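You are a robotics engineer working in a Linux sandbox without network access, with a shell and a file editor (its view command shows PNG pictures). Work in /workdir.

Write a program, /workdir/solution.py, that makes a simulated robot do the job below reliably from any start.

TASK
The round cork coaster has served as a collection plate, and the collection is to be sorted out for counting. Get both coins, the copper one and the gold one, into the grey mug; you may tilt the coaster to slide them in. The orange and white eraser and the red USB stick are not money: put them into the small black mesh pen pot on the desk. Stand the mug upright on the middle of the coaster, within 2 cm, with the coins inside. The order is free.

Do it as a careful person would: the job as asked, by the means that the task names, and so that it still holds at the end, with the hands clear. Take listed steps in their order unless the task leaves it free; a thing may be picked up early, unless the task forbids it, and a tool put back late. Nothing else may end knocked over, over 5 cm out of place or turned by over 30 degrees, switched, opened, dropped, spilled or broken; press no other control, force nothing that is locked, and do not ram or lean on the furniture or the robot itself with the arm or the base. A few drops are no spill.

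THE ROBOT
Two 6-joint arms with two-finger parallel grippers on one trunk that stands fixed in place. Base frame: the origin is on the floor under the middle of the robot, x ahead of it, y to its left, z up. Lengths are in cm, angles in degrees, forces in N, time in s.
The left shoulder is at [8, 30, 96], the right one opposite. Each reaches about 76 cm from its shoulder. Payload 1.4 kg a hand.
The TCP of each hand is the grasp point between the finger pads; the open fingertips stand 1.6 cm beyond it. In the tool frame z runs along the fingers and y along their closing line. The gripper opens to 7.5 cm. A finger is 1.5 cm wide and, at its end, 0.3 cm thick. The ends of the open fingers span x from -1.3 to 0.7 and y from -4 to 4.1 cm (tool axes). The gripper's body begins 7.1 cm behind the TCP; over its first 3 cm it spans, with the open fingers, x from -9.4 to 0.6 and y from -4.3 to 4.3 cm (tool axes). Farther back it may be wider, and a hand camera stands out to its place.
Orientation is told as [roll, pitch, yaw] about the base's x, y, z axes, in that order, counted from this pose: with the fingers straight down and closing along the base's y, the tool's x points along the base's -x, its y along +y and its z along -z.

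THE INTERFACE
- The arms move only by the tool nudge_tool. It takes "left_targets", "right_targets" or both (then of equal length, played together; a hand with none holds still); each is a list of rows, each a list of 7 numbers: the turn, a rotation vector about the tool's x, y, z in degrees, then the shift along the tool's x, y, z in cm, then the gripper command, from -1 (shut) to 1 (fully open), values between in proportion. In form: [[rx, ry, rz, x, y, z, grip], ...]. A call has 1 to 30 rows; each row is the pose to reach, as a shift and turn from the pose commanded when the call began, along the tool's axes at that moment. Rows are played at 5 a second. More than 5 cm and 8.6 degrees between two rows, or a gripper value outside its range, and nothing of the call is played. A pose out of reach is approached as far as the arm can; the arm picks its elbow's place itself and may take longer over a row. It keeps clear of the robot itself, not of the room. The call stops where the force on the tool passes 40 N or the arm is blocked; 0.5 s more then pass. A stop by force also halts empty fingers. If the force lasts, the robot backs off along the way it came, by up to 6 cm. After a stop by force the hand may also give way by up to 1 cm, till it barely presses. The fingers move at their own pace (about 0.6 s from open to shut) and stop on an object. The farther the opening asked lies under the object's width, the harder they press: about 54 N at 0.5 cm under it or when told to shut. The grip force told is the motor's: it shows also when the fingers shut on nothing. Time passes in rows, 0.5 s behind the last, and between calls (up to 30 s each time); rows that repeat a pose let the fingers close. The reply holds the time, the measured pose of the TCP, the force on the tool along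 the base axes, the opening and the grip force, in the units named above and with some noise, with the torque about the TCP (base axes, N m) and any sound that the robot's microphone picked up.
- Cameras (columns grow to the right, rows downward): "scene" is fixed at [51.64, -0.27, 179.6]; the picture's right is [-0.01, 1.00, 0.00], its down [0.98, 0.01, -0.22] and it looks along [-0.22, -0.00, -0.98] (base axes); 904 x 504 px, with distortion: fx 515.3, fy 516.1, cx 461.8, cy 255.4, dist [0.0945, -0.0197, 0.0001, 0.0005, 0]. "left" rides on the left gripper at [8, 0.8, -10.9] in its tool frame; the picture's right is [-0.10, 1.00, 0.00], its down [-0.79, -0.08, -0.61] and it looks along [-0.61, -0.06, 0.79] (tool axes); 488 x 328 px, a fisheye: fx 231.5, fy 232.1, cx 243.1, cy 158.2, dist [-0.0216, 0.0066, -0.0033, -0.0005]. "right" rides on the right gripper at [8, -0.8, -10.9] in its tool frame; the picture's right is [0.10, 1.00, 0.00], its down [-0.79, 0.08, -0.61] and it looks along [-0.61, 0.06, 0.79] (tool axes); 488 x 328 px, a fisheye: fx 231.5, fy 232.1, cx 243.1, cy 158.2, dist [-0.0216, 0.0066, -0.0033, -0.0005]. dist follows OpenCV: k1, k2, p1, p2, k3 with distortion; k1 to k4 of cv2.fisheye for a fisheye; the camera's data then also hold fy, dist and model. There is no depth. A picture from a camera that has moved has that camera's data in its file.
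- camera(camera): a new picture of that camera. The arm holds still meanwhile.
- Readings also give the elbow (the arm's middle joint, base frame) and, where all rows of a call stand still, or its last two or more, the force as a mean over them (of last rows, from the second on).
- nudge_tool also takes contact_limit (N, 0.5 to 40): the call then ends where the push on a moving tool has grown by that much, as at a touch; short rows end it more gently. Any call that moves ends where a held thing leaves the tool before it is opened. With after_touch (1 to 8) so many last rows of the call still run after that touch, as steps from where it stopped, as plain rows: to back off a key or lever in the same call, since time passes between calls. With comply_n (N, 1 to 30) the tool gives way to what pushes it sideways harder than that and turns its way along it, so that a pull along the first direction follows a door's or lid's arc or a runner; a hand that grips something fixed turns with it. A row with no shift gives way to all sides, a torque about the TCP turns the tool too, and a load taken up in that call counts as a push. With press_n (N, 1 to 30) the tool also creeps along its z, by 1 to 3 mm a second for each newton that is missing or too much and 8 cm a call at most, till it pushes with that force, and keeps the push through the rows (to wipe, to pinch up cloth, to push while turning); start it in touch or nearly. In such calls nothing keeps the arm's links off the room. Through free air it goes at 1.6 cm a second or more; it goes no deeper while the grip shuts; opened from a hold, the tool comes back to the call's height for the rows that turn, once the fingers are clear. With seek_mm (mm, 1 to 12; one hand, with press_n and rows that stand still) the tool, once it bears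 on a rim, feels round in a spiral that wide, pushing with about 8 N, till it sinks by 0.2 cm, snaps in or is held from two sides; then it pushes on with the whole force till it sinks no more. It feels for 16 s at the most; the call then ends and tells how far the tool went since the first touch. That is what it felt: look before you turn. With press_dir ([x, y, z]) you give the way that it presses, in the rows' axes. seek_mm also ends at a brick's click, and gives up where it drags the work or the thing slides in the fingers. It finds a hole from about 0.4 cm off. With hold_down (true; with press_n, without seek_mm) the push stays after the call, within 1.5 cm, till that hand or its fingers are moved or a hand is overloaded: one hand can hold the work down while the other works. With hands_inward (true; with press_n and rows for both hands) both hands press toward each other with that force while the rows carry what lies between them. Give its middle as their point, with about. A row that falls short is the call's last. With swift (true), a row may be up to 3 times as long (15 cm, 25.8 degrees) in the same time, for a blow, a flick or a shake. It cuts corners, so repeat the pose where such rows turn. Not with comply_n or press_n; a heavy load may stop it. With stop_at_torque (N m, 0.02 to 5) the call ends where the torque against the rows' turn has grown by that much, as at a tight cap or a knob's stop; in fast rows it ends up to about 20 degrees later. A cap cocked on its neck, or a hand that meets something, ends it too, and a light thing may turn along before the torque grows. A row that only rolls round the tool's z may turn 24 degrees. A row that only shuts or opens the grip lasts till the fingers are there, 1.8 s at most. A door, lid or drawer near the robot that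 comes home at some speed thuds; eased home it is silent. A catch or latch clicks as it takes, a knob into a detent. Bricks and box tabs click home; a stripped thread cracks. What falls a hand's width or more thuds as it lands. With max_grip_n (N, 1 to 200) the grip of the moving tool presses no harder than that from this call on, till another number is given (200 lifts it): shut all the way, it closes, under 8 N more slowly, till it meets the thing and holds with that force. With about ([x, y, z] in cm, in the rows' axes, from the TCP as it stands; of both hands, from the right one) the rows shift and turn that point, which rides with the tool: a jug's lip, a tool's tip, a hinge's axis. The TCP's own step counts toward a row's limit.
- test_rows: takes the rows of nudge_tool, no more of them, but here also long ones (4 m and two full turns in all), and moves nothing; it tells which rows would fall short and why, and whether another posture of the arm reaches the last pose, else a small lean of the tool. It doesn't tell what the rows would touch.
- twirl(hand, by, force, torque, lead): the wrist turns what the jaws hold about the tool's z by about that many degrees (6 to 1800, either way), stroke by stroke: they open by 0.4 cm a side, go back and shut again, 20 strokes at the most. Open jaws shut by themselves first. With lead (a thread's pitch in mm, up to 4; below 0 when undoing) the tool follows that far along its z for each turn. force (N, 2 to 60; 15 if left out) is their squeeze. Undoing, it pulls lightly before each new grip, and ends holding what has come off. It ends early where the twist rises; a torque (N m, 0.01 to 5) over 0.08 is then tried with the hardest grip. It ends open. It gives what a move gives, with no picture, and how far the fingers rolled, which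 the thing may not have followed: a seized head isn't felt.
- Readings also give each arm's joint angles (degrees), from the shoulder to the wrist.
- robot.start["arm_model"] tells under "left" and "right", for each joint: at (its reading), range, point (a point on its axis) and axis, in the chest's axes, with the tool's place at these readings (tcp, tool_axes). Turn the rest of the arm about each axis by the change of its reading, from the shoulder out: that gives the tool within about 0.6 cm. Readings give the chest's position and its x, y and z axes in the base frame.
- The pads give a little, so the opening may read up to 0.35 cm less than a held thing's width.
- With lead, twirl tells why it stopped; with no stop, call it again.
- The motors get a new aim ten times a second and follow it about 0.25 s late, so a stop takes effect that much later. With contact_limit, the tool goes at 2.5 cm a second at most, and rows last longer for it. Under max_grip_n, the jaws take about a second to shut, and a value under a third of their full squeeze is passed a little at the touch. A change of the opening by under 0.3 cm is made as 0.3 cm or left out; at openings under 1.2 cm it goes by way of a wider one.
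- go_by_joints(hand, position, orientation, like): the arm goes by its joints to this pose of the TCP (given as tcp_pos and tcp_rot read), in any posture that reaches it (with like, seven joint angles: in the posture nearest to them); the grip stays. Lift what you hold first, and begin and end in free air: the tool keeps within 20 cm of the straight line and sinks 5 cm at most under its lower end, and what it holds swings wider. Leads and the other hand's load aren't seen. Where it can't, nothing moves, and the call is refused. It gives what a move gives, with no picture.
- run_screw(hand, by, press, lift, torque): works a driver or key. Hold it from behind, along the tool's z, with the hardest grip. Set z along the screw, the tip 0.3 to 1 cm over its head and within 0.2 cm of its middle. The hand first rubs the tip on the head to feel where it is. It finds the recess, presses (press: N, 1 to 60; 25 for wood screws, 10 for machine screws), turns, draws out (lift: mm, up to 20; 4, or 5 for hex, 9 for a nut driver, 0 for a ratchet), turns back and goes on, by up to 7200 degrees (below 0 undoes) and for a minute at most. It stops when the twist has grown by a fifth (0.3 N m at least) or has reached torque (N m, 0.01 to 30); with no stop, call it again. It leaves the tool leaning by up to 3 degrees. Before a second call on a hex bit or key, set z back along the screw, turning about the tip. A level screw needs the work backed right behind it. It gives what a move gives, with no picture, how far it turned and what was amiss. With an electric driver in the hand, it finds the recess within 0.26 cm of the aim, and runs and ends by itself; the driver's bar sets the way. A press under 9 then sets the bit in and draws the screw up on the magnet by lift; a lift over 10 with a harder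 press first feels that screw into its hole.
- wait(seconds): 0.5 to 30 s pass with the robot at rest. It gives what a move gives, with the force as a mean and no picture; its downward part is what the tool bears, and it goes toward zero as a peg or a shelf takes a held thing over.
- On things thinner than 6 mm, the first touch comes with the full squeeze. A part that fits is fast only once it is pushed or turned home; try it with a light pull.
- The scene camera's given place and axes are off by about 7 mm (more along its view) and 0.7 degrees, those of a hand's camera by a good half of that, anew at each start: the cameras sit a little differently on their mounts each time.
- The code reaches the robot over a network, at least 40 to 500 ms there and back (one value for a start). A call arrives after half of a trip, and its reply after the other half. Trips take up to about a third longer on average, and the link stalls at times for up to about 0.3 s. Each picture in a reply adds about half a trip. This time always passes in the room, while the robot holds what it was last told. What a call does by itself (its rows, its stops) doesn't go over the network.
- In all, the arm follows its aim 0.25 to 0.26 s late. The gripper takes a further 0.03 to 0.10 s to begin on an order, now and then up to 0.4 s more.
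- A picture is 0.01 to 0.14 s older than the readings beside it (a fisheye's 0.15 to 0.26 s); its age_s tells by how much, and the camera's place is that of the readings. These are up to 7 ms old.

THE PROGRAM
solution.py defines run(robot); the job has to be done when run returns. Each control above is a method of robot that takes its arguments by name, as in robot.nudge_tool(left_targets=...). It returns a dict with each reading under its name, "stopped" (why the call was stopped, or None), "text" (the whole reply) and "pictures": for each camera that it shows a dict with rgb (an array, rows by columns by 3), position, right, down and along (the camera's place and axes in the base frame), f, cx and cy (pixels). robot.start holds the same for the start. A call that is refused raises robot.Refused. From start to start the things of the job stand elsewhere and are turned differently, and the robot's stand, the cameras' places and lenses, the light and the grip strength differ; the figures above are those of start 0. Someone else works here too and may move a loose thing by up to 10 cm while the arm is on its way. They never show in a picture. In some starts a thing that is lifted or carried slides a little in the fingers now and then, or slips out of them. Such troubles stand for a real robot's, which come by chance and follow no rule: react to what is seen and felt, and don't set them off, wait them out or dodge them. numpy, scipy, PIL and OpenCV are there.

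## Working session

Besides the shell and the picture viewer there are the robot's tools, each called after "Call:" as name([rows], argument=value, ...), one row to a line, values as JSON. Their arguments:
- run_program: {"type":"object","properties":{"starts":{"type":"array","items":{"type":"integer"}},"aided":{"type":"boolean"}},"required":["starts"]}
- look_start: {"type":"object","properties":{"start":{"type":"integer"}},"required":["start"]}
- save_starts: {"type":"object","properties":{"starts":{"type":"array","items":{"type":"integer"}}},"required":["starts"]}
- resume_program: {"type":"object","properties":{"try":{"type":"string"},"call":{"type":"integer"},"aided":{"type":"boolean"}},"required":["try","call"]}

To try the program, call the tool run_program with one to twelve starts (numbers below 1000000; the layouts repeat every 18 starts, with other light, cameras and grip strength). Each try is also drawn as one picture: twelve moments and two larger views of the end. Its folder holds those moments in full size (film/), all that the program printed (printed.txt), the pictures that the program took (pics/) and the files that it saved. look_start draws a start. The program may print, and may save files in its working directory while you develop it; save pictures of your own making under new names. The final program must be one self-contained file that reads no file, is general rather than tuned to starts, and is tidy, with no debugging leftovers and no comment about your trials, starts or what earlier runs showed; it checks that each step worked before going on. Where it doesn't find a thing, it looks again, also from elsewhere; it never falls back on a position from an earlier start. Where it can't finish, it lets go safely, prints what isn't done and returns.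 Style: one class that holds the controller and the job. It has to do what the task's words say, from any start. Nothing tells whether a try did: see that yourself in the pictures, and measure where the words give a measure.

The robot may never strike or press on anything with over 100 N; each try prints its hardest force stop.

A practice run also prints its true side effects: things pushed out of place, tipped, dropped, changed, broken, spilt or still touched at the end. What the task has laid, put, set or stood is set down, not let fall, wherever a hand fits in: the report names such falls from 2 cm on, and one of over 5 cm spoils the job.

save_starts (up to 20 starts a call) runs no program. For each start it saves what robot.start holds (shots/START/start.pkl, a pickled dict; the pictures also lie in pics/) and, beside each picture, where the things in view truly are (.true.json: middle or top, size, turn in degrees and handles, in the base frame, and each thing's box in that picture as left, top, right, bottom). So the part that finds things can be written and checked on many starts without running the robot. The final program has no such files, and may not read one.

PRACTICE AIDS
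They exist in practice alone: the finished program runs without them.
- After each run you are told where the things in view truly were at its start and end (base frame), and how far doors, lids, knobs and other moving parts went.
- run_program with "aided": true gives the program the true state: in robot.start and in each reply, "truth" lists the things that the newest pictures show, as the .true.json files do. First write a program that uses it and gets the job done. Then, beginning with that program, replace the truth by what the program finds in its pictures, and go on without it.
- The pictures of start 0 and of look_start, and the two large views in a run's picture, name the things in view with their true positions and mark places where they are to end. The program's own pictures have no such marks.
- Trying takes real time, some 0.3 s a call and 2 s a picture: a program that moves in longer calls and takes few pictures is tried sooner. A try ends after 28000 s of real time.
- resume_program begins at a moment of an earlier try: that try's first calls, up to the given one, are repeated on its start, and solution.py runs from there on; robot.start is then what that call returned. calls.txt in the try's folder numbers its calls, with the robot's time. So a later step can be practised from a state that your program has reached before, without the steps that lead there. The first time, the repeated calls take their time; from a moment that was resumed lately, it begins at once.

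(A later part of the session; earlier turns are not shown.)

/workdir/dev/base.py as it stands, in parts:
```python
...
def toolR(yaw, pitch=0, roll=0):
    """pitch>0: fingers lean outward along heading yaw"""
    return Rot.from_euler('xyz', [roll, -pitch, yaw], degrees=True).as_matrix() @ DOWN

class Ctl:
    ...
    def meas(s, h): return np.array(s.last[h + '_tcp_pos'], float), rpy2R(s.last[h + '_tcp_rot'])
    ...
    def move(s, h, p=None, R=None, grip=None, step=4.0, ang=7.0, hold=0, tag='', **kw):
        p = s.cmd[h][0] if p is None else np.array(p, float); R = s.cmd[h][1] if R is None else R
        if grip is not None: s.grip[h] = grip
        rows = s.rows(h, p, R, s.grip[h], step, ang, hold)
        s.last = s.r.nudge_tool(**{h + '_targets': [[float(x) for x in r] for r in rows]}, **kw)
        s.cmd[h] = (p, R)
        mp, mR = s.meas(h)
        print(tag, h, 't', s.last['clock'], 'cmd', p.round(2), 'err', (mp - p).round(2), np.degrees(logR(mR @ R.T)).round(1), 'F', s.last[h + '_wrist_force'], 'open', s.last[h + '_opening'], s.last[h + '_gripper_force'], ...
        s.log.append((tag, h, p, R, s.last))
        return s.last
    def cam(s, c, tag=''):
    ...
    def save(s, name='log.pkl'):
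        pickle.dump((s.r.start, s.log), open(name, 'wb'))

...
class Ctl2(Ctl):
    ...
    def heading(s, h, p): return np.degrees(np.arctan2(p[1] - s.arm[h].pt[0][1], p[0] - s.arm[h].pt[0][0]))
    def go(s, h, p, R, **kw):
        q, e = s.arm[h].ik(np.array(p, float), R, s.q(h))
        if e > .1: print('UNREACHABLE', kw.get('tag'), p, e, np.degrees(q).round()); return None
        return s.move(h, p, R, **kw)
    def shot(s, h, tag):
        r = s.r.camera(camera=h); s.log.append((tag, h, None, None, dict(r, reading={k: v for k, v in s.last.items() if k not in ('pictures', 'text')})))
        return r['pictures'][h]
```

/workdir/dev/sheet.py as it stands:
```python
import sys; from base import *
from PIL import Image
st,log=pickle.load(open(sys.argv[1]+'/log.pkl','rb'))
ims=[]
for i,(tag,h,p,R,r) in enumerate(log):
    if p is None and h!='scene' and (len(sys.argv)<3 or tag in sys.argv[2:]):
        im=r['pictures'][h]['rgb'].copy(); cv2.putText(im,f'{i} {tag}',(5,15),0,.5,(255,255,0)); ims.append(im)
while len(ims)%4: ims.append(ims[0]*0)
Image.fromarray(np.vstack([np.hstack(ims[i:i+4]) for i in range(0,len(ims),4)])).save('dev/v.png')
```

View /workdir/dev/v.png

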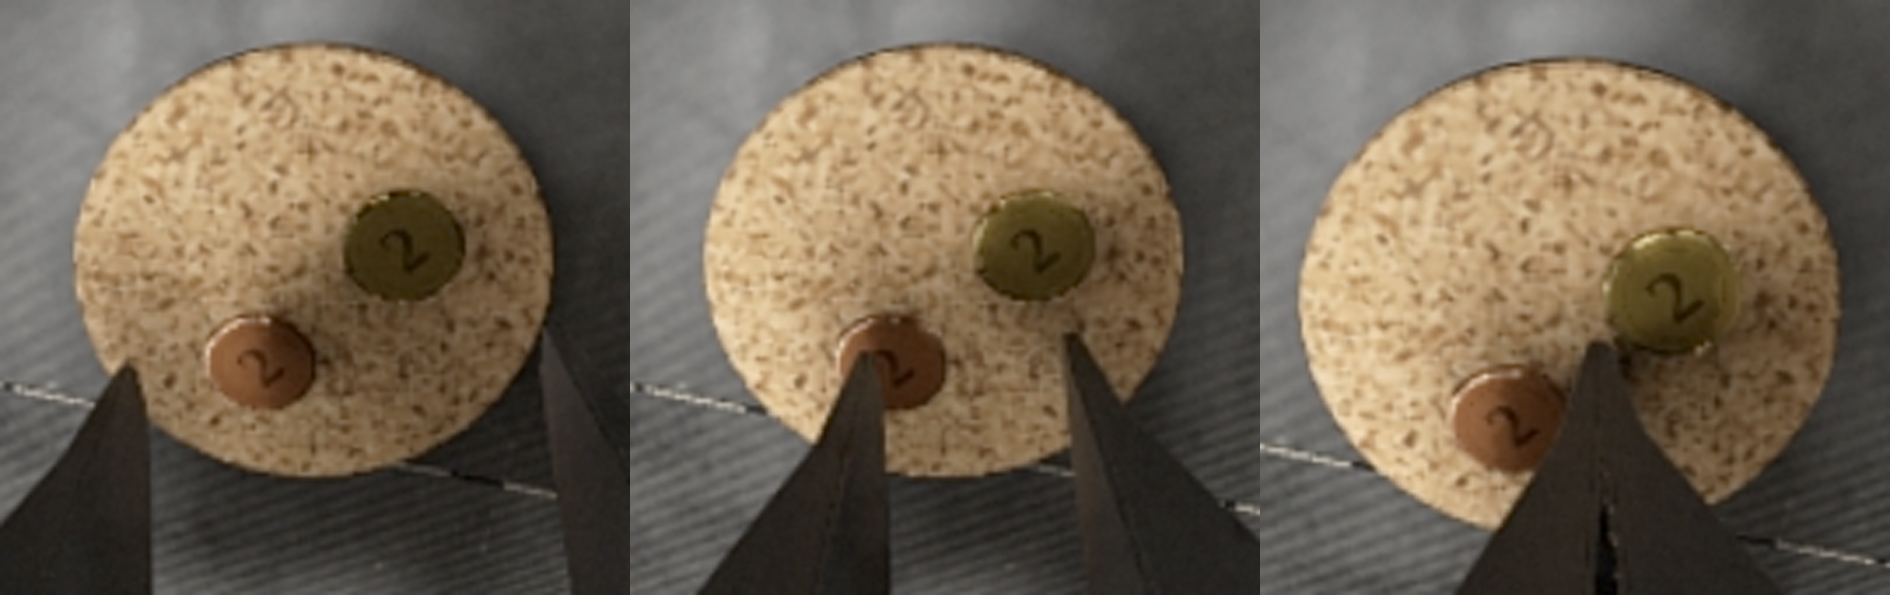

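```bash
cd /workdir; cat >> dev/base.py <<'E'
    def sync(s, h): s.cmd[h] = s.meas(h)
    def truth(s):
        r = s.r.camera(camera='scene'); T = {}
        for t in r['truth']:
            if 'centre' in t and 'size' in t: T.setdefault(t['name'], []).append(t)
        s.T.update(T); return T
    def settle(s, h, p, n=2):
        for _ in range(n):
            e = np.array(p) - s.meas(h)[0]
            if np.abs(e).max() < .12: break
            s.move(h, s.cmd[h][0] + e, tag='settle')
    def mug(s):
        m = s.T['mug'][0]; return np.array(m['centre']) - 1.9 * np.array([np.cos(np.radians(m['yaw'])), np.sin(np.radians(m['yaw'])), 0])
def G(w): return w / 3.75 - 1
E
cat > dev/p3.py <<'E'
def run(robot):
    c = Ctl2(robot); h = 'left'
    c.go(h, c.cmd[h][0] + [0, 0, 5], toolR(0, 10), tag='up')
    for k, (pit, zrel) in enumerate(((0, 89), (15, 81.5))):
        c.truth()
        co = [np.array(t['centre']) for t in c.T['coin'] if np.linalg.norm(np.array(t['centre'])[:2] - c.mug()[:2]) > 5][0]
        a = c.heading(h, co); R = toolR(a, pit)
        c.go(h, np.r_[co[:2], 90], R, grip=G(3.6), tag='over')
        tip = R @ [0, 0, 1.6]
        c.go(h, np.r_[co[:2], 77.5] - tip, R, tag='near'); c.shot(h, 'coin')
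        c.truth()
        co = [np.array(t['centre']) for t in c.T['coin'] if np.linalg.norm(np.array(t['centre'])[:2] - c.mug()[:2]) > 5][0]
        c.go(h, np.r_[co[:2], 76.6] - tip, R, tag='near'); c.settle(h, np.r_[co[:2], 76.6] - tip)
        c.move(h, c.cmd[h][0] - [0, 0, 2.5], tag='touch', contact_limit=4, step=.4); print(c.last['stopped']); c.sync(h); c.shot(h, 'coin')
        c.move(h, c.cmd[h][0] - [0, 0, .3], tag='press')
        c.move(h, grip=-1, hold=3, tag='shut', max_grip_n=15); c.shot(h, 'coin')
        c.move(h, c.cmd[h][0] + [0, 0, 2], tag='lift', step=1); c.shot(h, 'coin')
        c.move(h, np.r_[c.cmd[h][0][:2], 90], tag='lift')
        c.truth(); mug = c.mug(); a = c.heading(h, mug); R = toolR(a, 21); tip = R @ [0, 0, 1.6]
        c.go(h, np.r_[mug[:2], 88] - tip, R, tag='mug'); c.shot(h, 'mug')
        c.truth(); mug = c.mug()
        c.go(h, np.r_[mug[:2], 88] - tip, R, tag='mug')
        if zrel < 85:
            c.move(h, np.r_[mug[:2], 77] - tip + [np.cos(np.radians(a)) * -.3, np.sin(np.radians(a)) * -.3, 0], R, tag='in', contact_limit=4, step=.5); print(c.last['stopped']); c.sync(h); c.shot(h, 'mug')
            c.move(h, c.cmd[h][0] + [0, 0, 1.0], tag='lift')
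        c.move(h, grip=G(3.0), hold=3, tag='open'); print(c.last['text'][-400:]); c.shot(h, 'mug')
        c.move(h, np.r_[c.cmd[h][0][:2], 91], tag='lift')
    c.go(h, [32, 25, 94], toolR(0, 10), tag='home')
    h = 'right'
    c.go(h, c.cmd[h][0] + [0, 0, 4], c.cmd[h][1], tag='up')
    for name, pit, zrel in (('red usb stick', 10, 86.5), ('eraser', 35, 86.5)):
        for z in (88, 78):
            c.truth()
            t = c.T[name][0]; p = np.array(t['centre']); ax = t['yaw'] + (90 if name != 'eraser' else 0); a = c.heading(h, p)
            ax = a + (ax - a + 90) % 180 - 90; R = toolR(ax, pit); tip = R @ [0, 0, 1.6]
            c.go(h, np.r_[p[:2], z] - tip, R, grip=G(5), tag=name); c.shot(h, name)
        c.settle(h, np.r_[p[:2], 77] - tip)
        c.move(h, c.cmd[h][0] - [0, 0, 3.5], tag='touch', contact_limit=4, step=.4); print(c.last['stopped']); c.sync(h); c.shot(h, name)
        c.move(h, grip=-1, hold=3, tag='shut', max_grip_n=15); c.shot(h, name)
        c.move(h, np.r_[c.cmd[h][0][:2], 89], tag='lift'); c.shot(h, name)
        for _ in range(2):
            c.truth(); p = np.array(c.T['pen pot'][0]['centre']); R = toolR(c.heading(h, p), 35); tip = R @ [0, 0, 1.6]
            c.go(h, np.r_[p[:2], zrel] - tip, R, tag='pot'); c.shot(h, 'pot')
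        c.move(h, grip=G(3.5), hold=3, tag='open'); print(c.last['text'][-400:]); c.shot(h, 'pot')
        c.move(h, np.r_[c.cmd[h][0][:2], 91], tag='lift')
    c.save()
E
cat dev/base.py dev/p3.py > solution.py
```

```text
(no output)
```

Call:
run_program(starts=[0], aided=true)

```text
start 0: the program ran to its end; ended at 82 s after 99 calls; force stops 0; side effects: none; picture: runs/006_start0/film.png
truly, at the start (base frame, cm): coin middle [26.4, 18.8, 75.7], turned 102.0 degrees; mug middle [39.4, -7.4, 79.7], turned -45.0 degrees; coin middle [25.5, 22.7, 75.7], turned 102.0 degrees; eraser middle [58.2, -8.7, 75.6], turned -150.0 degrees; pen pot middle [58.1, -23.3, 79.9], turned -119.0 degrees; red usb stick middle [45.9, -15.6, 75.4], turned 143.0 degrees; coaster top [25.5, 20.6, 75.6], turned 102.0 degrees; buckle watch strap middle [39.2, 27.7, 75.2], turned to 0.9 degrees (shut -20.0, open 75.0); smart watch middle [43.1, 24.0, 75.5], turned 47.0 degrees; blue phone middle [29.5, 37.3, 75.4], turned 56.0 degrees; long watch strap middle [47.9, 19.6, 75.2], turned to 0.8 degrees (shut -20.0, open 75.0); pen middle [44.8, 16.5, 75.5], turned -43.0 degrees; phone charging disc middle [56.0, 42.6, 88.1], turned to -0.0 degrees (shut 0.0, open 73.0); coaster middle [25.5, 20.6, 75.3], turned 102.0 degrees; control key middle [57.0, 22.0, 77.6], slid to -0.0 (shut 0.0, open 0.4); shift key middle [59.1, 22.6, 77.6], slid to -0.0 (shut 0.0, open 0.4)
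truly, at the end (base frame, cm): coin middle [26.3, 19.1, 75.7], turned 95.0 degrees; mug middle [39.4, -7.4, 79.7], turned -45.0 degrees; coin middle [25.5, 22.8, 75.7], turned 102.0 degrees; eraser middle [58.5, -22.9, 77.4], turned 9.0 degrees; pen pot middle [58.2, -23.3, 79.9], turned -120.0 degrees; red usb stick middle [57.1, -23.3, 76.3], turned 3.0 degrees; coaster top [25.5, 20.7, 75.6], turned 102.0 degrees; coaster middle [25.5, 20.7, 75.3], turned 102.0 degrees; buckle watch strap middle [39.2, 27.7, 75.2], turned to 0.9 degrees (shut -20.0, open 75.0); smart watch middle [43.1, 24.0, 75.5], turned 47.0 degrees; blue phone middle [29.5, 37.3, 75.4], turned 56.0 degrees; pen middle [44.8, 16.5, 75.5], turned -43.0 degrees; paint brush middle [73.0, -6.9, 75.8], turned -54.0 degrees; long watch strap middle [47.9, 19.6, 75.2], turned to 0.8 degrees (shut -20.0, open 75.0); phone charging disc middle [56.0, 42.6, 88.1], turned to -0.0 degrees (shut 0.0, open 73.0); control key middle [57.0, 22.0, 77.6], slid to -0.0 (shut 0.0, open 0.4)
truly, parts that move: buckle watch strap turns from -20 (shut) to 75 (open) degrees: 0.9 at the start, 0.9 to 0.9 on the way, 0.9 at the end; long watch strap turns from -20 (shut) to 75 (open) degrees: 0.8 at the start, 0.8 to 0.8 on the way, 0.8 at the end; phone charging disc turns from 0 (shut) to 73 (open) degrees: -0 at the start, -0 to -0 on the way, -0 at the end; control key slides from 0 (shut) to 4 (open) mm: -0 at the start, -0 to -0 on the way, -0 at the end; shift key slides from 0 (shut) to 4 (open) mm: -0 at the start, -0 to -0 on the way, -0 at the end; system key slides from 0 (shut) to 4 (open) mm: -0 at the start, -0 to -0 on the way, -0 at the end; earbud case lid turns from 0 (shut) to 105 (open) degrees: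 -0 at the start, -0 to -0 on the way, -0 at the end; desk lamp switch slides from 0 (shut) to 2 (open) mm: -0 at the start, -0 to -0 on the way, -0 at the end
.8, 0.0]
right_elbow: [23.11, -27.71, 117.62]
right joints allow a turn about the tool's z of: [120.0, -120.0]
chest position: [-0.01, 0.01, 96.01]
chest axes: [[1.0, 0.0, 0.0], [0.0, 1.0, 0.0], [0.0, 0.0, 1.0]]
heard: thud
lift right t 64.1 cmd [ 57.19 -23.42  91.  ] err [-0.31  0.46 -1.19] [-0.   1.5  0.6] F [-1.2, 0.8, -2.5] open 3.52 0.1 stop None []
eraser right t 65.8 cmd [57.41 -9.16 89.31] err [0.19 0.12 0.46] [ 0.3 -0.5 -0.5] F [-3.8, -1.7, 0.2] open 5.02 0.1 stop None []
eraser right t 67.5 cmd [57.41 -9.16 79.31] err [0.5  0.34 1.26] [ 0.4 -0.7 -0.3] F [-1.9, -1.5, 3.7] open 5.02 0.1 stop None []
settle right t 68.6 cmd [56.9  -9.5  77.05] err [0.25 0.32 1.06] [ 0.3 -0.5 -0.3] F [1.4, 0.5, 1.2] open 5.02 0.0 stop None []
settle right t 69.4 cmd [57.16 -9.48 77.25] err [-0.02  0.23  0.85] [ 0.2 -0.4 -0.4] F [-5.5, -1.6, 1.3] open 5.02 0.0 stop None []
touch right t 70.5 cmd [57.16 -9.48 73.75] err [-0.14  0.18  3.93] [ 0.   0.3 -0.4] F [-0.3, -0.2, 0.2] open 5.02 0.1 stop stopped in row 2 (right hand): the force on the tool changed by as much as was asked; the commanded pose now lies on the row's line, as far along as the tool got []
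stopped in row 2 (right hand): the force on the tool changed by as much as was asked; the commanded pose now lies on the row's line, as far along as the tool got
shut right t 74.2 cmd [57.02 -9.3  77.68] err [-0.02  0.13  0.07] [0.1 0.1 0.3] F [1.2, 0.7, 0.1] open 2.12 14.2 stop None []
lift right t 75.7 cmd [57.02 -9.3  89.  ] err [-0.37 -0.07 -0.83] [-0.1  0.9  0.3] F [-1.0, -0.2, -3.4] open 2.12 13.7 stop None []
pot right t 77.6 cmd [ 57.19 -23.32  87.81] err [ 0.26  0.13 -0.26] [0.2 0.6 1. ] F [3.8, 0.3, 0.0] open 2.12 13.7 stop None []
pot right t 78.9 cmd [ 57.19 -23.32  87.81] err [ 0.23  0.06 -0.25] [0.2 0.6 0.9] F [5.6, 0.2, -0.4] open 2.12 14.0 stop None []
open right t 80.8 cmd [ 57.19 -23.32  87.81] err [ 0.12  0.03 -0.34] [0.1 0.5 0.9] F [3.9, 1.2, -0.6] open 3.52 0.0 stop None []
e: [3.9, 1.2, -0.6]
right_mean force: [5.9, 0.88, -0.2]
right_ft_torque: [-0.02, 0.03, 0.09]
right_opening: 3.52
right_gripper_force: 0.0
right_joint angles: [7.3, 36.4, 0.0, 84.6, 24.4, 89.3, -0.7]
right_elbow: [23.48, -27.8, 117.19]
right joints allow a turn about the tool's z of: [120.0, -120.0]
chest position: [-0.01, 0.01, 96.01]
chest axes: [[1.0, 0.0, 0.0], [0.0, 1.0, 0.0], [0.0, 0.0, 1.0]]
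lift right t 81.9 cmd [ 57.19 -23.32  91.  ] err [ 0.06  0.18 -0.86] [0.1 0.6 0.8] F [-1.0, -0.8, -2.6] open 3.52 0.0 stop None []
```

```bash
cd /workdir; grep -E " t [0-9]|heard" runs/006_start0/printed.txt | cut -c1-150 | head -48; python3 dev/sheet.py runs/006_start0
```

```text
up left t 1.0 cmd [39.72 29.8  93.57] err [-0.03  0.08 -0.25] [ 0.   0.2 -0.2] F [4.9, -1.4, 0.9] open 7.5 0.1 stop None []
over left t 2.9 cmd [26.4 18.8 90. ] err [ 0.31 -0.06  0.02] [-0.1  0.2 -0. ] F [3.3, -1.5, 1.5] open 3.6 0.1 stop None []
near left t 4.1 cmd [26.4 18.8 79.1] err [ 0.31 -0.22  0.02] [-0.5 -0.5 -0. ] F [-0.4, 1.6, 2.3] open 3.6 0.1 stop None []
near left t 5.4 cmd [26.4 18.8 78.2] err [ 0.21 -0.19  0.14] [-0.4 -0.3  0.1] F [-0.6, 1.5, 1.7] open 3.6 0.0 stop None []
settle left t 6.3 cmd [26.19 18.99 78.06] err [ 0.15 -0.19  0.06] [-0.3 -0.2  0.1] F [-0.4, -0.5, 0.4] open 3.6 0.0 stop None []
touch left t 7.9 cmd [26.19 18.99 75.56] err [ 0.26 -0.15  1.62] [-0.4 -0.3  0.2] F [2.0, -2.3, 0.6] open 3.6 0.0 stop stopped in row 5 (left hand): t
press left t 9.0 cmd [26.45 18.84 76.88] err [-0.08 -0.01  0.29] [ 0.1  0.3 -0.1] F [-0.6, 0.9, 2.4] open 3.6 0.0 stop None []
shut left t 11.2 cmd [26.45 18.84 76.88] err [-0.04  0.03  0.29] [0.2 0.1 0. ] F [1.9, -0.3, 4.0] open 2.34 10.8 stop None []
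lift left t 12.5 cmd [26.45 18.84 78.88] err [-0.55  0.21 -0.16] [ 0.7  1.  -0.1] F [0.0, -0.2, -4.0] open 2.34 10.1 stop None []
lift left t 14.8 cmd [26.45 18.84 90.  ] err [-0.07  0.1  -0.09] [ 0.5  0.9 -0.1] F [1.2, -0.6, 0.4] open 0.88 0.1 stop stopped in row 3 (left hand): 
mug left t 16.0 cmd [37.68 -5.63 89.49] err [-11.26  24.02   0.46] [13.1 16.6 18.9] F [1.5, -1.9, -0.1] open 0.0 41.5 stop stopped in row 1 (left hand
mug left t 17.3 cmd [37.68 -5.63 89.49] err [-11.27  24.02   0.46] [13.1 16.8 18.9] F [1.4, -1.0, 1.0] open 0.0 41.4 stop None []
open left t 18.9 cmd [37.68 -5.63 89.49] err [-11.27  24.03   0.46] [13.2 16.7 19. ] F [0.2, 0.3, 0.1] open 3.0 0.0 stop None []
lift left t 20.0 cmd [37.68 -5.63 91.  ] err [-10.98  23.85   0.13] [13.3 16.9 18.9] F [-2.4, 1.0, -1.9] open 3.0 0.1 stop None []
over left t 22.1 cmd [26.3 19.1 90. ] err [-12.    12.6    7.54] [11.2 15.3 13.4] F [0.4, -3.6, 2.2] open 3.6 0.1 stop None []
near left t 23.0 cmd [25.94 19.3  79.05] err [-11.79  12.5   18.33] [11.3 15.6 13.4] F [1.2, -2.8, 2.7] open 3.6 0.1 stop None []
near left t 24.2 cmd [25.94 19.3  78.15] err [-11.8   12.49  19.23] [11.3 15.6 13.4] F [1.2, -1.2, 1.3] open 3.6 0.0 stop None []
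settle left t 25.3 cmd [37.73  6.8  58.91] err [-22.04  24.12  34.34] [11.4 15.6 13.4] F [-1.0, 1.1, 1.2] open 3.6 0.1 stop None []
settle left t 26.2 cmd [47.98 -4.82 43.81] err [-32.31  35.74  49.44] [11.4 15.6 13.4] F [-0.2, 0.8, 0.9] open 3.6 0.1 stop None []
touch left t 27.0 cmd [47.98 -4.82 41.31] err [-32.31  35.74  51.94] [11.4 15.6 13.4] F [0.1, 2.2, 1.8] open 3.6 0.0 stop None []
press left t 28.1 cmd [15.67 30.92 92.95] err [0.  0.  0.3] [0. 0. 0.] F [0.3, 1.0, 0.3] open 3.6 0.0 stop None []
shut left t 31.3 cmd [15.67 30.92 92.95] err [-0.01 -0.03  0.18] [0.  0.  0.1] F [2.1, -0.4, 1.0] open 0.0 41.2 stop None []
lift left t 32.6 cmd [15.67 30.92 94.95] err [-0.2  -0.01 -0.17] [0.1 0.6 0.1] F [0.7, 2.1, -2.2] open 0.0 41.2 stop None []
lift left t 33.6 cmd [15.67 30.92 90.  ] err [-0.01  0.02  3.15] [-0.  -0.1  0.1] F [0.5, -0.8, 2.2] open 0.0 41.5 stop None []
mug left t 34.7 cmd [37.68 -5.63 89.49] err [-21.99  36.52   3.65] [17.2 18.6 33.4] F [0.0, -0.3, 0.9] open 0.0 42.1 stop None []
mug left t 36.0 cmd [37.68 -5.63 89.49] err [-21.99  36.53   3.64] [17.2 18.6 33.4] F [0.8, 0.1, 0.8] open 0.0 42.0 stop None []
in left t 36.8 cmd [37.48 -5.4  78.49] err [-21.79  36.3   14.64] [17.2 18.6 33.4] F [0.0, 0.4, 0.6] open 0.0 41.5 stop None []
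lift left t 38.1 cmd [15.69 30.9  94.13] err [-0.26 -0.02 -0.39] [0.1 0.8 0. ] F [-0.9, 1.9, -2.0] open 0.0 41.6 stop None []
open left t 39.8 cmd [15.69 30.9  94.13] err [-0.28 -0.04 -0.29] [0.1 0.8 0. ] F [-0.4, 1.8, -2.3] open 3.0 0.1 stop None []
lift left t 40.9 cmd [15.69 30.9  91.  ] err [ 0.04 -0.12  2.4 ] [ 0.1 -0.1 -0. ] F [0.7, 1.2, 0.9] open 3.0 0.1 stop None []
home left t 42.8 cmd [32. 25. 94.] err [-0.31  0.38  2.28] [0.1 0.4 0. ] F [-3.8, 0.8, -2.8] open 3.0 0.1 stop None []
up right t 43.6 cmd [ 39.81 -30.22  92.46] err [-0.36 -0.01 -0.46] [-0.   1.  -0.1] F [-3.2, 0.1, -2.2] open 7.5 0.0 stop None []
red usb stick right t 46.1 cmd [ 45.73 -15.82  89.58] err [-0.06 -0.33  0.37] [-0.5 -0.1 -0.7] F [-6.5, -2.5, -1.0] open 5.0 0.0 stop None []
red usb stick right t 47.8 cmd [ 45.73 -15.82  79.58] err [ 0.32 -0.3   0.86] [ 0.1 -0.9 -0.6] F [-3.3, -0.8, 1.3] open 5.0 0.1 stop None []
settle right t 48.9 cmd [ 45.42 -15.52  77.71] err [ 0.32 -0.43  0.63] [-0.  -0.7 -0.3] F [0.4, -1.0, 2.4] open 5.0 0.1 stop None []
settle right t 49.7 cmd [ 45.41 -15.4   77.95] err [ 0.25 -0.38  0.39] [-0.  -0.7 -0.2] F [0.5, -0.2, -0.1] open 5.0 0.1 stop None []
touch right t 51.6 cmd [ 45.41 -15.4   74.45] err [-0.02 -0.35  2.48] [-0.3 -0.  -0.1] F [-2.0, -1.1, 0.1] open 5.0 0.1 stop stopped in row 6 (right h
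shut right t 55.4 cmd [ 45.39 -15.75  76.93] err [0.09 0.1  0.25] [0.1 0.1 0. ] F [-1.2, -0.9, 0.9] open 1.72 13.4 stop None []
lift right t 57.1 cmd [ 45.39 -15.75  89.  ] err [-0.18  0.04 -0.52] [-0.3  1.  -0. ] F [0.8, -0.4, -1.7] open 1.72 13.4 stop None []
pot right t 59.8 cmd [ 57.19 -23.42  87.81] err [0.1  0.65 0.75] [ 0.3 -0.4  0.9] F [2.9, -0.3, 2.0] open 1.72 13.3 stop None []
pot right t 61.1 cmd [ 57.19 -23.42  87.81] err [0.17 0.54 0.75] [ 0.2 -0.5  0.7] F [-0.8, 0.3, 1.8] open 1.72 13.5 stop None []
open right t 63.0 cmd [ 57.19 -23.42  87.81] err [0.17 0.53 0.74] [ 0.2 -0.5  0.6] F [0.4, 0.4, 1.0] open 3.52 0.2 stop None []
heard: thud
lift right t 64.1 cmd [ 57.19 -23.42  91.  ] err [-0.31  0.46 -1.19] [-0.   1.5  0.6] F [-1.2, 0.8, -2.5] open 3.52 0.1 stop None []
eraser right t 65.8 cmd [57.41 -9.16 89.31] err [0.19 0.12 0.46] [ 0.3 -0.5 -0.5] F [-3.8, -1.7, 0.2] open 5.02 0.1 stop None []
eraser right t 67.5 cmd [57.41 -9.16 79.31] err [0.5  0.34 1.26] [ 0.4 -0.7 -0.3] F [-1.9, -1.5, 3.7] open 5.02 0.1 stop None []
settle right t 68.6 cmd [56.9  -9.5  77.05] err [0.25 0.32 1.06] [ 0.3 -0.5 -0.3] F [1.4, 0.5, 1.2] open 5.02 0.0 stop None []
settle right t 69.4 cmd [57.16 -9.48 77.25] err [-0.02  0.23  0.85] [ 0.2 -0.4 -0.4] F [-5.5, -1.6, 1.3] open 5.02 0.0 stop None []
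```

View /workdir/dev/v.png

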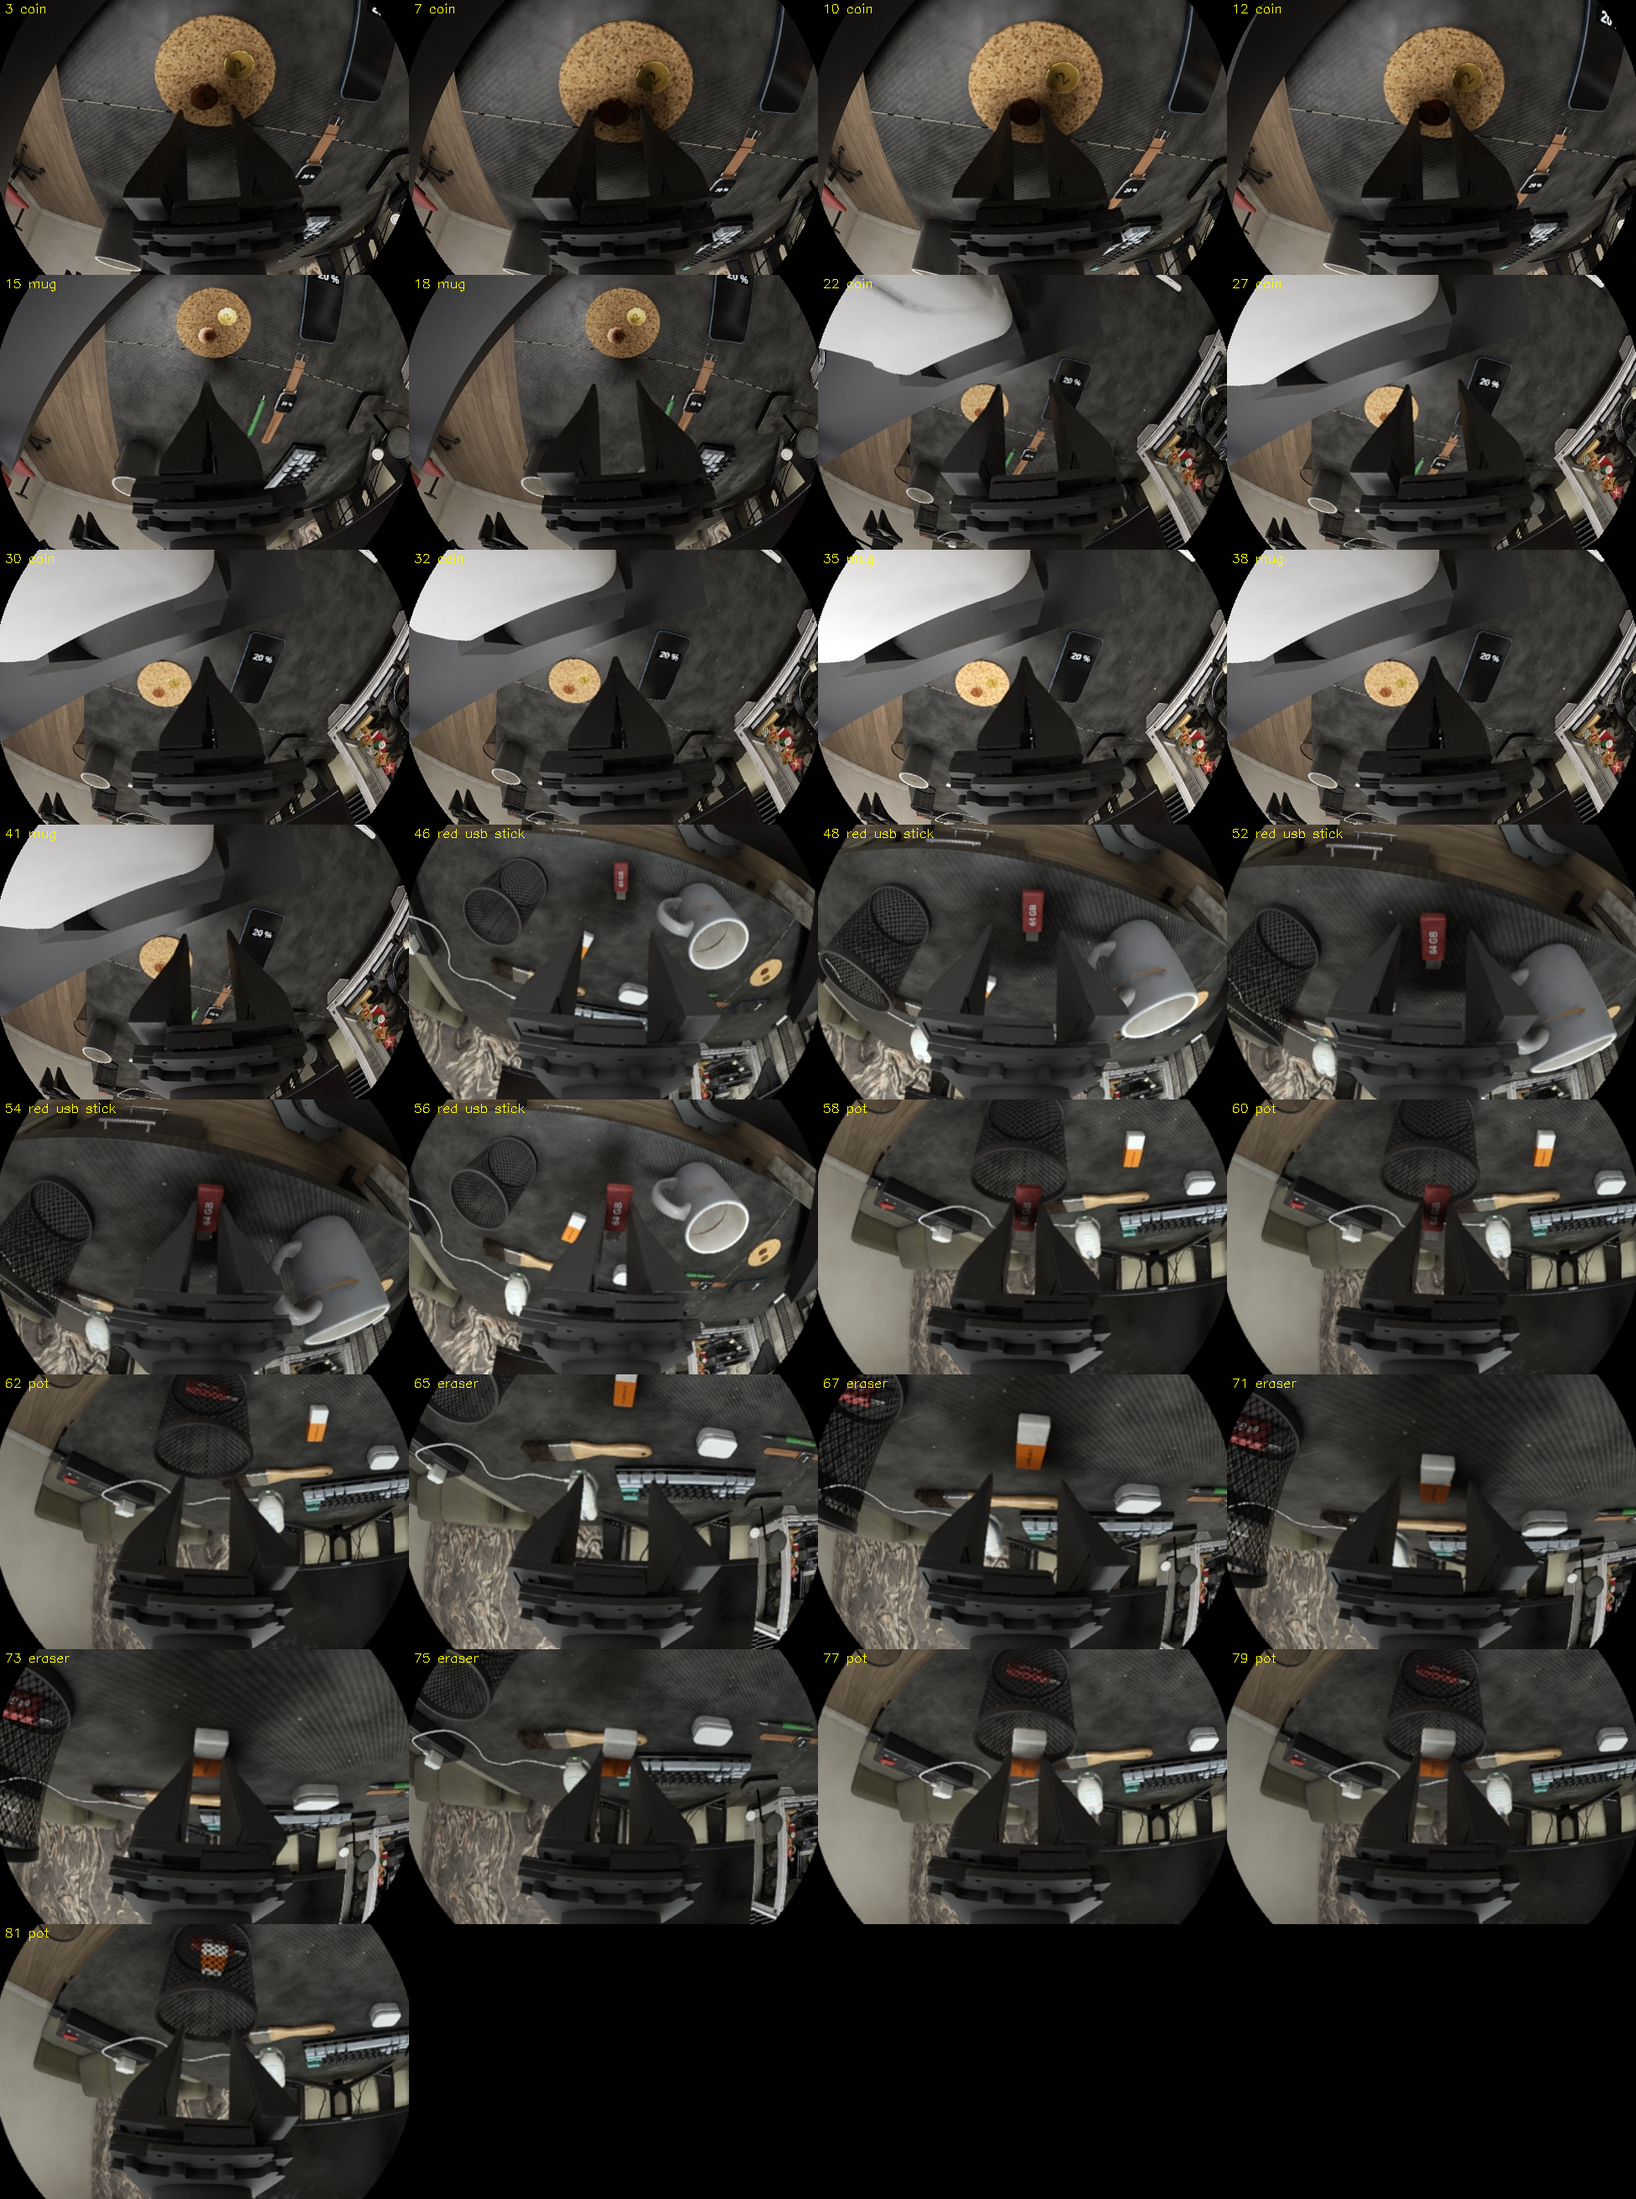

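```bash
cd /workdir; python3 - <<'E'
import sys; sys.path.insert(0,'/workdir/dev')
from base import *
from PIL import Image
st,log=pickle.load(open('/workdir/runs/006_start0/log.pkl','rb'))
seen=set()
for i,(tag,h,p,R,r) in enumerate(log):
    if r.get('stopped'): print(i,tag,r['stopped'])
    for k in r:
        if k not in seen and k not in st: seen.add(k); print('   key',i,k,r[k] if k not in('reading','pictures','truth') else '')
    if tag=='coin' and i<13: print(i,[(t['name'],t['centre'],t['tilt']) for t in r['truth'] if t['name']=='coin'],r['reading']['left_tcp_pos'])
ims=[cv2.resize((255*(log[i][4]['pictures']['left']['rgb'][90:180,195:295]/255.)**.5).astype(np.uint8),None,fx=6,fy=6,interpolation=cv2.INTER_CUBIC) for i in (7,10,12)]
Image.fromarray(np.hstack(ims)).save('/workdir/dev/v.png')
E
```

```text
   key 0 left joints allow a turn about the tool's z of [120.0, -120.0]
   key 3 taken 
   key 3 reading 
3 [('coin', [26.4, 18.8, 75.7], 0), ('coin', [25.5, 22.7, 75.7], 0)] [26.71, 18.58, 79.12]
6 touch stopped in row 5 (left hand): the force on the tool changed by as much as was asked; the commanded pose now lies on the row's line, as far along as the tool got
   key 6 stopped in row 5 (left hand) the force on the tool changed by as much as was asked; the commanded pose now lies on the row's line, as far along as the tool got
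7 [('coin', [26.4, 18.8, 75.7], 0), ('coin', [25.5, 22.7, 75.7], 0)] [26.45, 18.84, 77.18]
   key 9 left_mean force [1.15, -0.62, 2.69]
   key 9 right_mean force [-0.1, -0.1, -0.2]
10 [('coin', [26.5, 19.0, 75.7], 0), ('coin', [25.5, 22.8, 75.7], 0)] [26.41, 18.87, 77.17]
12 [('coin', [26.0, 19.2, 77.2], 1), ('coin', [25.5, 22.8, 75.7], 0)] [25.9, 19.05, 78.72]
13 lift stopped in row 3 (left hand): the held thing left the tool; the commanded pose is now the measured one
   key 13 heard thud
   key 13 stopped in row 3 (left hand) the held thing left the tool; the commanded pose is now the measured one
14 mug stopped in row 1 (left hand): the held thing left the tool; the commanded pose is now the measured one
   key 14 stopped in row 1 (left hand) the held thing left the tool; the commanded pose is now the measured one
   key 20 left hand out of reach, approached as far as the arm can row 6 (row 6: the arm would meet the robot's body; short by 3.6 cm and 3.0 degrees)
   key 44 right joints allow a turn about the tool's z of [120.0, -120.0]
51 touch stopped in row 6 (right hand): the force on the tool changed by as much as was asked; the commanded pose now lies on the row's line, as far along as the tool got
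   key 51 stopped in row 6 (right hand) the force on the tool changed by as much as was asked; the commanded pose now lies on the row's line, as far along as the tool got
70 touch stopped in row 2 (right hand): the force on the tool changed by as much as was asked; the commanded pose now lies on the row's line, as far along as the tool got
   key 70 stopped in row 2 (right hand) the force on the tool changed by as much as was asked; the commanded pose now lies on the row's line, as far along as the tool got
```

View /workdir/dev/v.png

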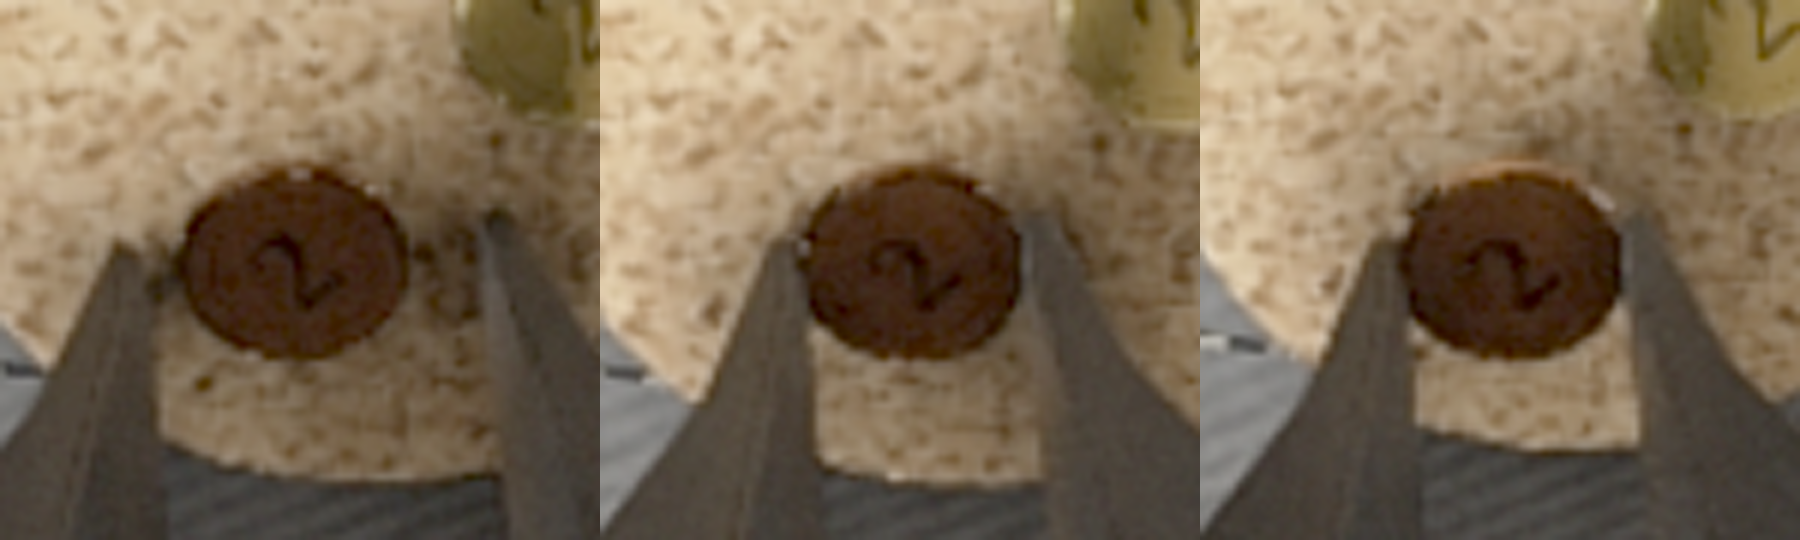

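```bash
cd /workdir; python3 - <<'E'
s=open('dev/base.py').read()
s=s.replace("""        mp, mR = s.meas(h)
        print(""","""        mp, mR = s.meas(h)
        if s.last['stopped'] or 'out of reach' in s.last['text']: s.cmd[h] = (mp, mR)
        if 'heard' in s.last: print('   HEARD', s.last['heard'])
        print(""")
open('dev/base.py','w').write(s)
E
cat > dev/p4.py <<'E'
def run(robot):
    c = Ctl2(robot); h = 'left'
    c.go(h, c.cmd[h][0] + [0, 0, 3], toolR(0, 10), tag='up')
    def coins():
        r = robot.camera(camera=h); return [t for t in r['truth'] if t['name'] == 'coin']
    co = np.array(c.T['coin'][0]['centre']); other = np.array(c.T['coin'][1]['centre'])
    a = c.heading(h, co)
    c.go(h, np.r_[co[:2], 90], toolR(a, 0), grip=G(3.6), tag='over')
    for k, (pit, force, step) in enumerate(((0, 200, 1), (0, 15, 1), (0, 8, 3), (15, 200, 3), (15, 15, 1), (0, 200, 3), (0, 25, 4))):
        R = toolR(a, pit); tip = R @ [0, 0, 1.6]
        c.go(h, np.r_[co[:2], 80] - tip, R, grip=G(3.6), tag='near')
        cs = coins()
        if not cs: print('no coin'); break
        co = min((np.array(t['centre']) for t in cs), key=lambda p: np.linalg.norm(p - co) + 100 * abs(p[2] - 75.7))
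        c.go(h, np.r_[co[:2], 76.6] - tip, R, tag='near'); c.settle(h, np.r_[co[:2], 76.6] - tip, 1)
        c.move(h, c.cmd[h][0] - [0, 0, 2.5], tag='touch', contact_limit=4, step=.4)
        c.move(h, c.cmd[h][0] - [0, 0, .3], tag='press')
        c.move(h, grip=-1, hold=3, tag='shut', max_grip_n=force); z0 = c.meas(h)[0]
        c.move(h, c.cmd[h][0] + [0, 0, 2], tag='lift', step=1); c.shot(h, 'coin')
        t0 = [(t['centre'], t['tilt']) for t in c.log[-1][4]['truth'] if t['name'] == 'coin']; p0 = c.meas(h)[0]
        c.move(h, np.r_[c.cmd[h][0][:2], 88], tag='lift', step=step)
        for d in (4, -4): c.move(h, c.cmd[h][0] + [d, 0, 0], tag='sway', step=step)
        c.move(h, z0 + [0, 0, 1.5], tag='lower', step=step); c.shot(h, 'coin')
        t1 = [(t['centre'], t['tilt']) for t in c.log[-1][4]['truth'] if t['name'] == 'coin']
        print('RESULT', pit, force, step, 'open', c.last[h + '_opening'], c.last[h + '_gripper_force'], 'touch z', z0[2] + tip[2], [((np.array(x) - p0 - tip).round(2).tolist(), t) for x, t in t0], [((np.array(x) - c.meas(h)[0] - tip).round(2).tolist(), t) for x, t in t1])
        c.move(h, c.cmd[h][0] - [0, 0, 2.5], tag='touch', contact_limit=4, step=.4)
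        c.move(h, grip=G(3.6), hold=3, tag='open')
    c.move(h, c.cmd[h][0] + [0, 0, 5], tag='up')
    c.save()
E
cat dev/base.py dev/p4.py > solution.py
```

```text
(no output)
```

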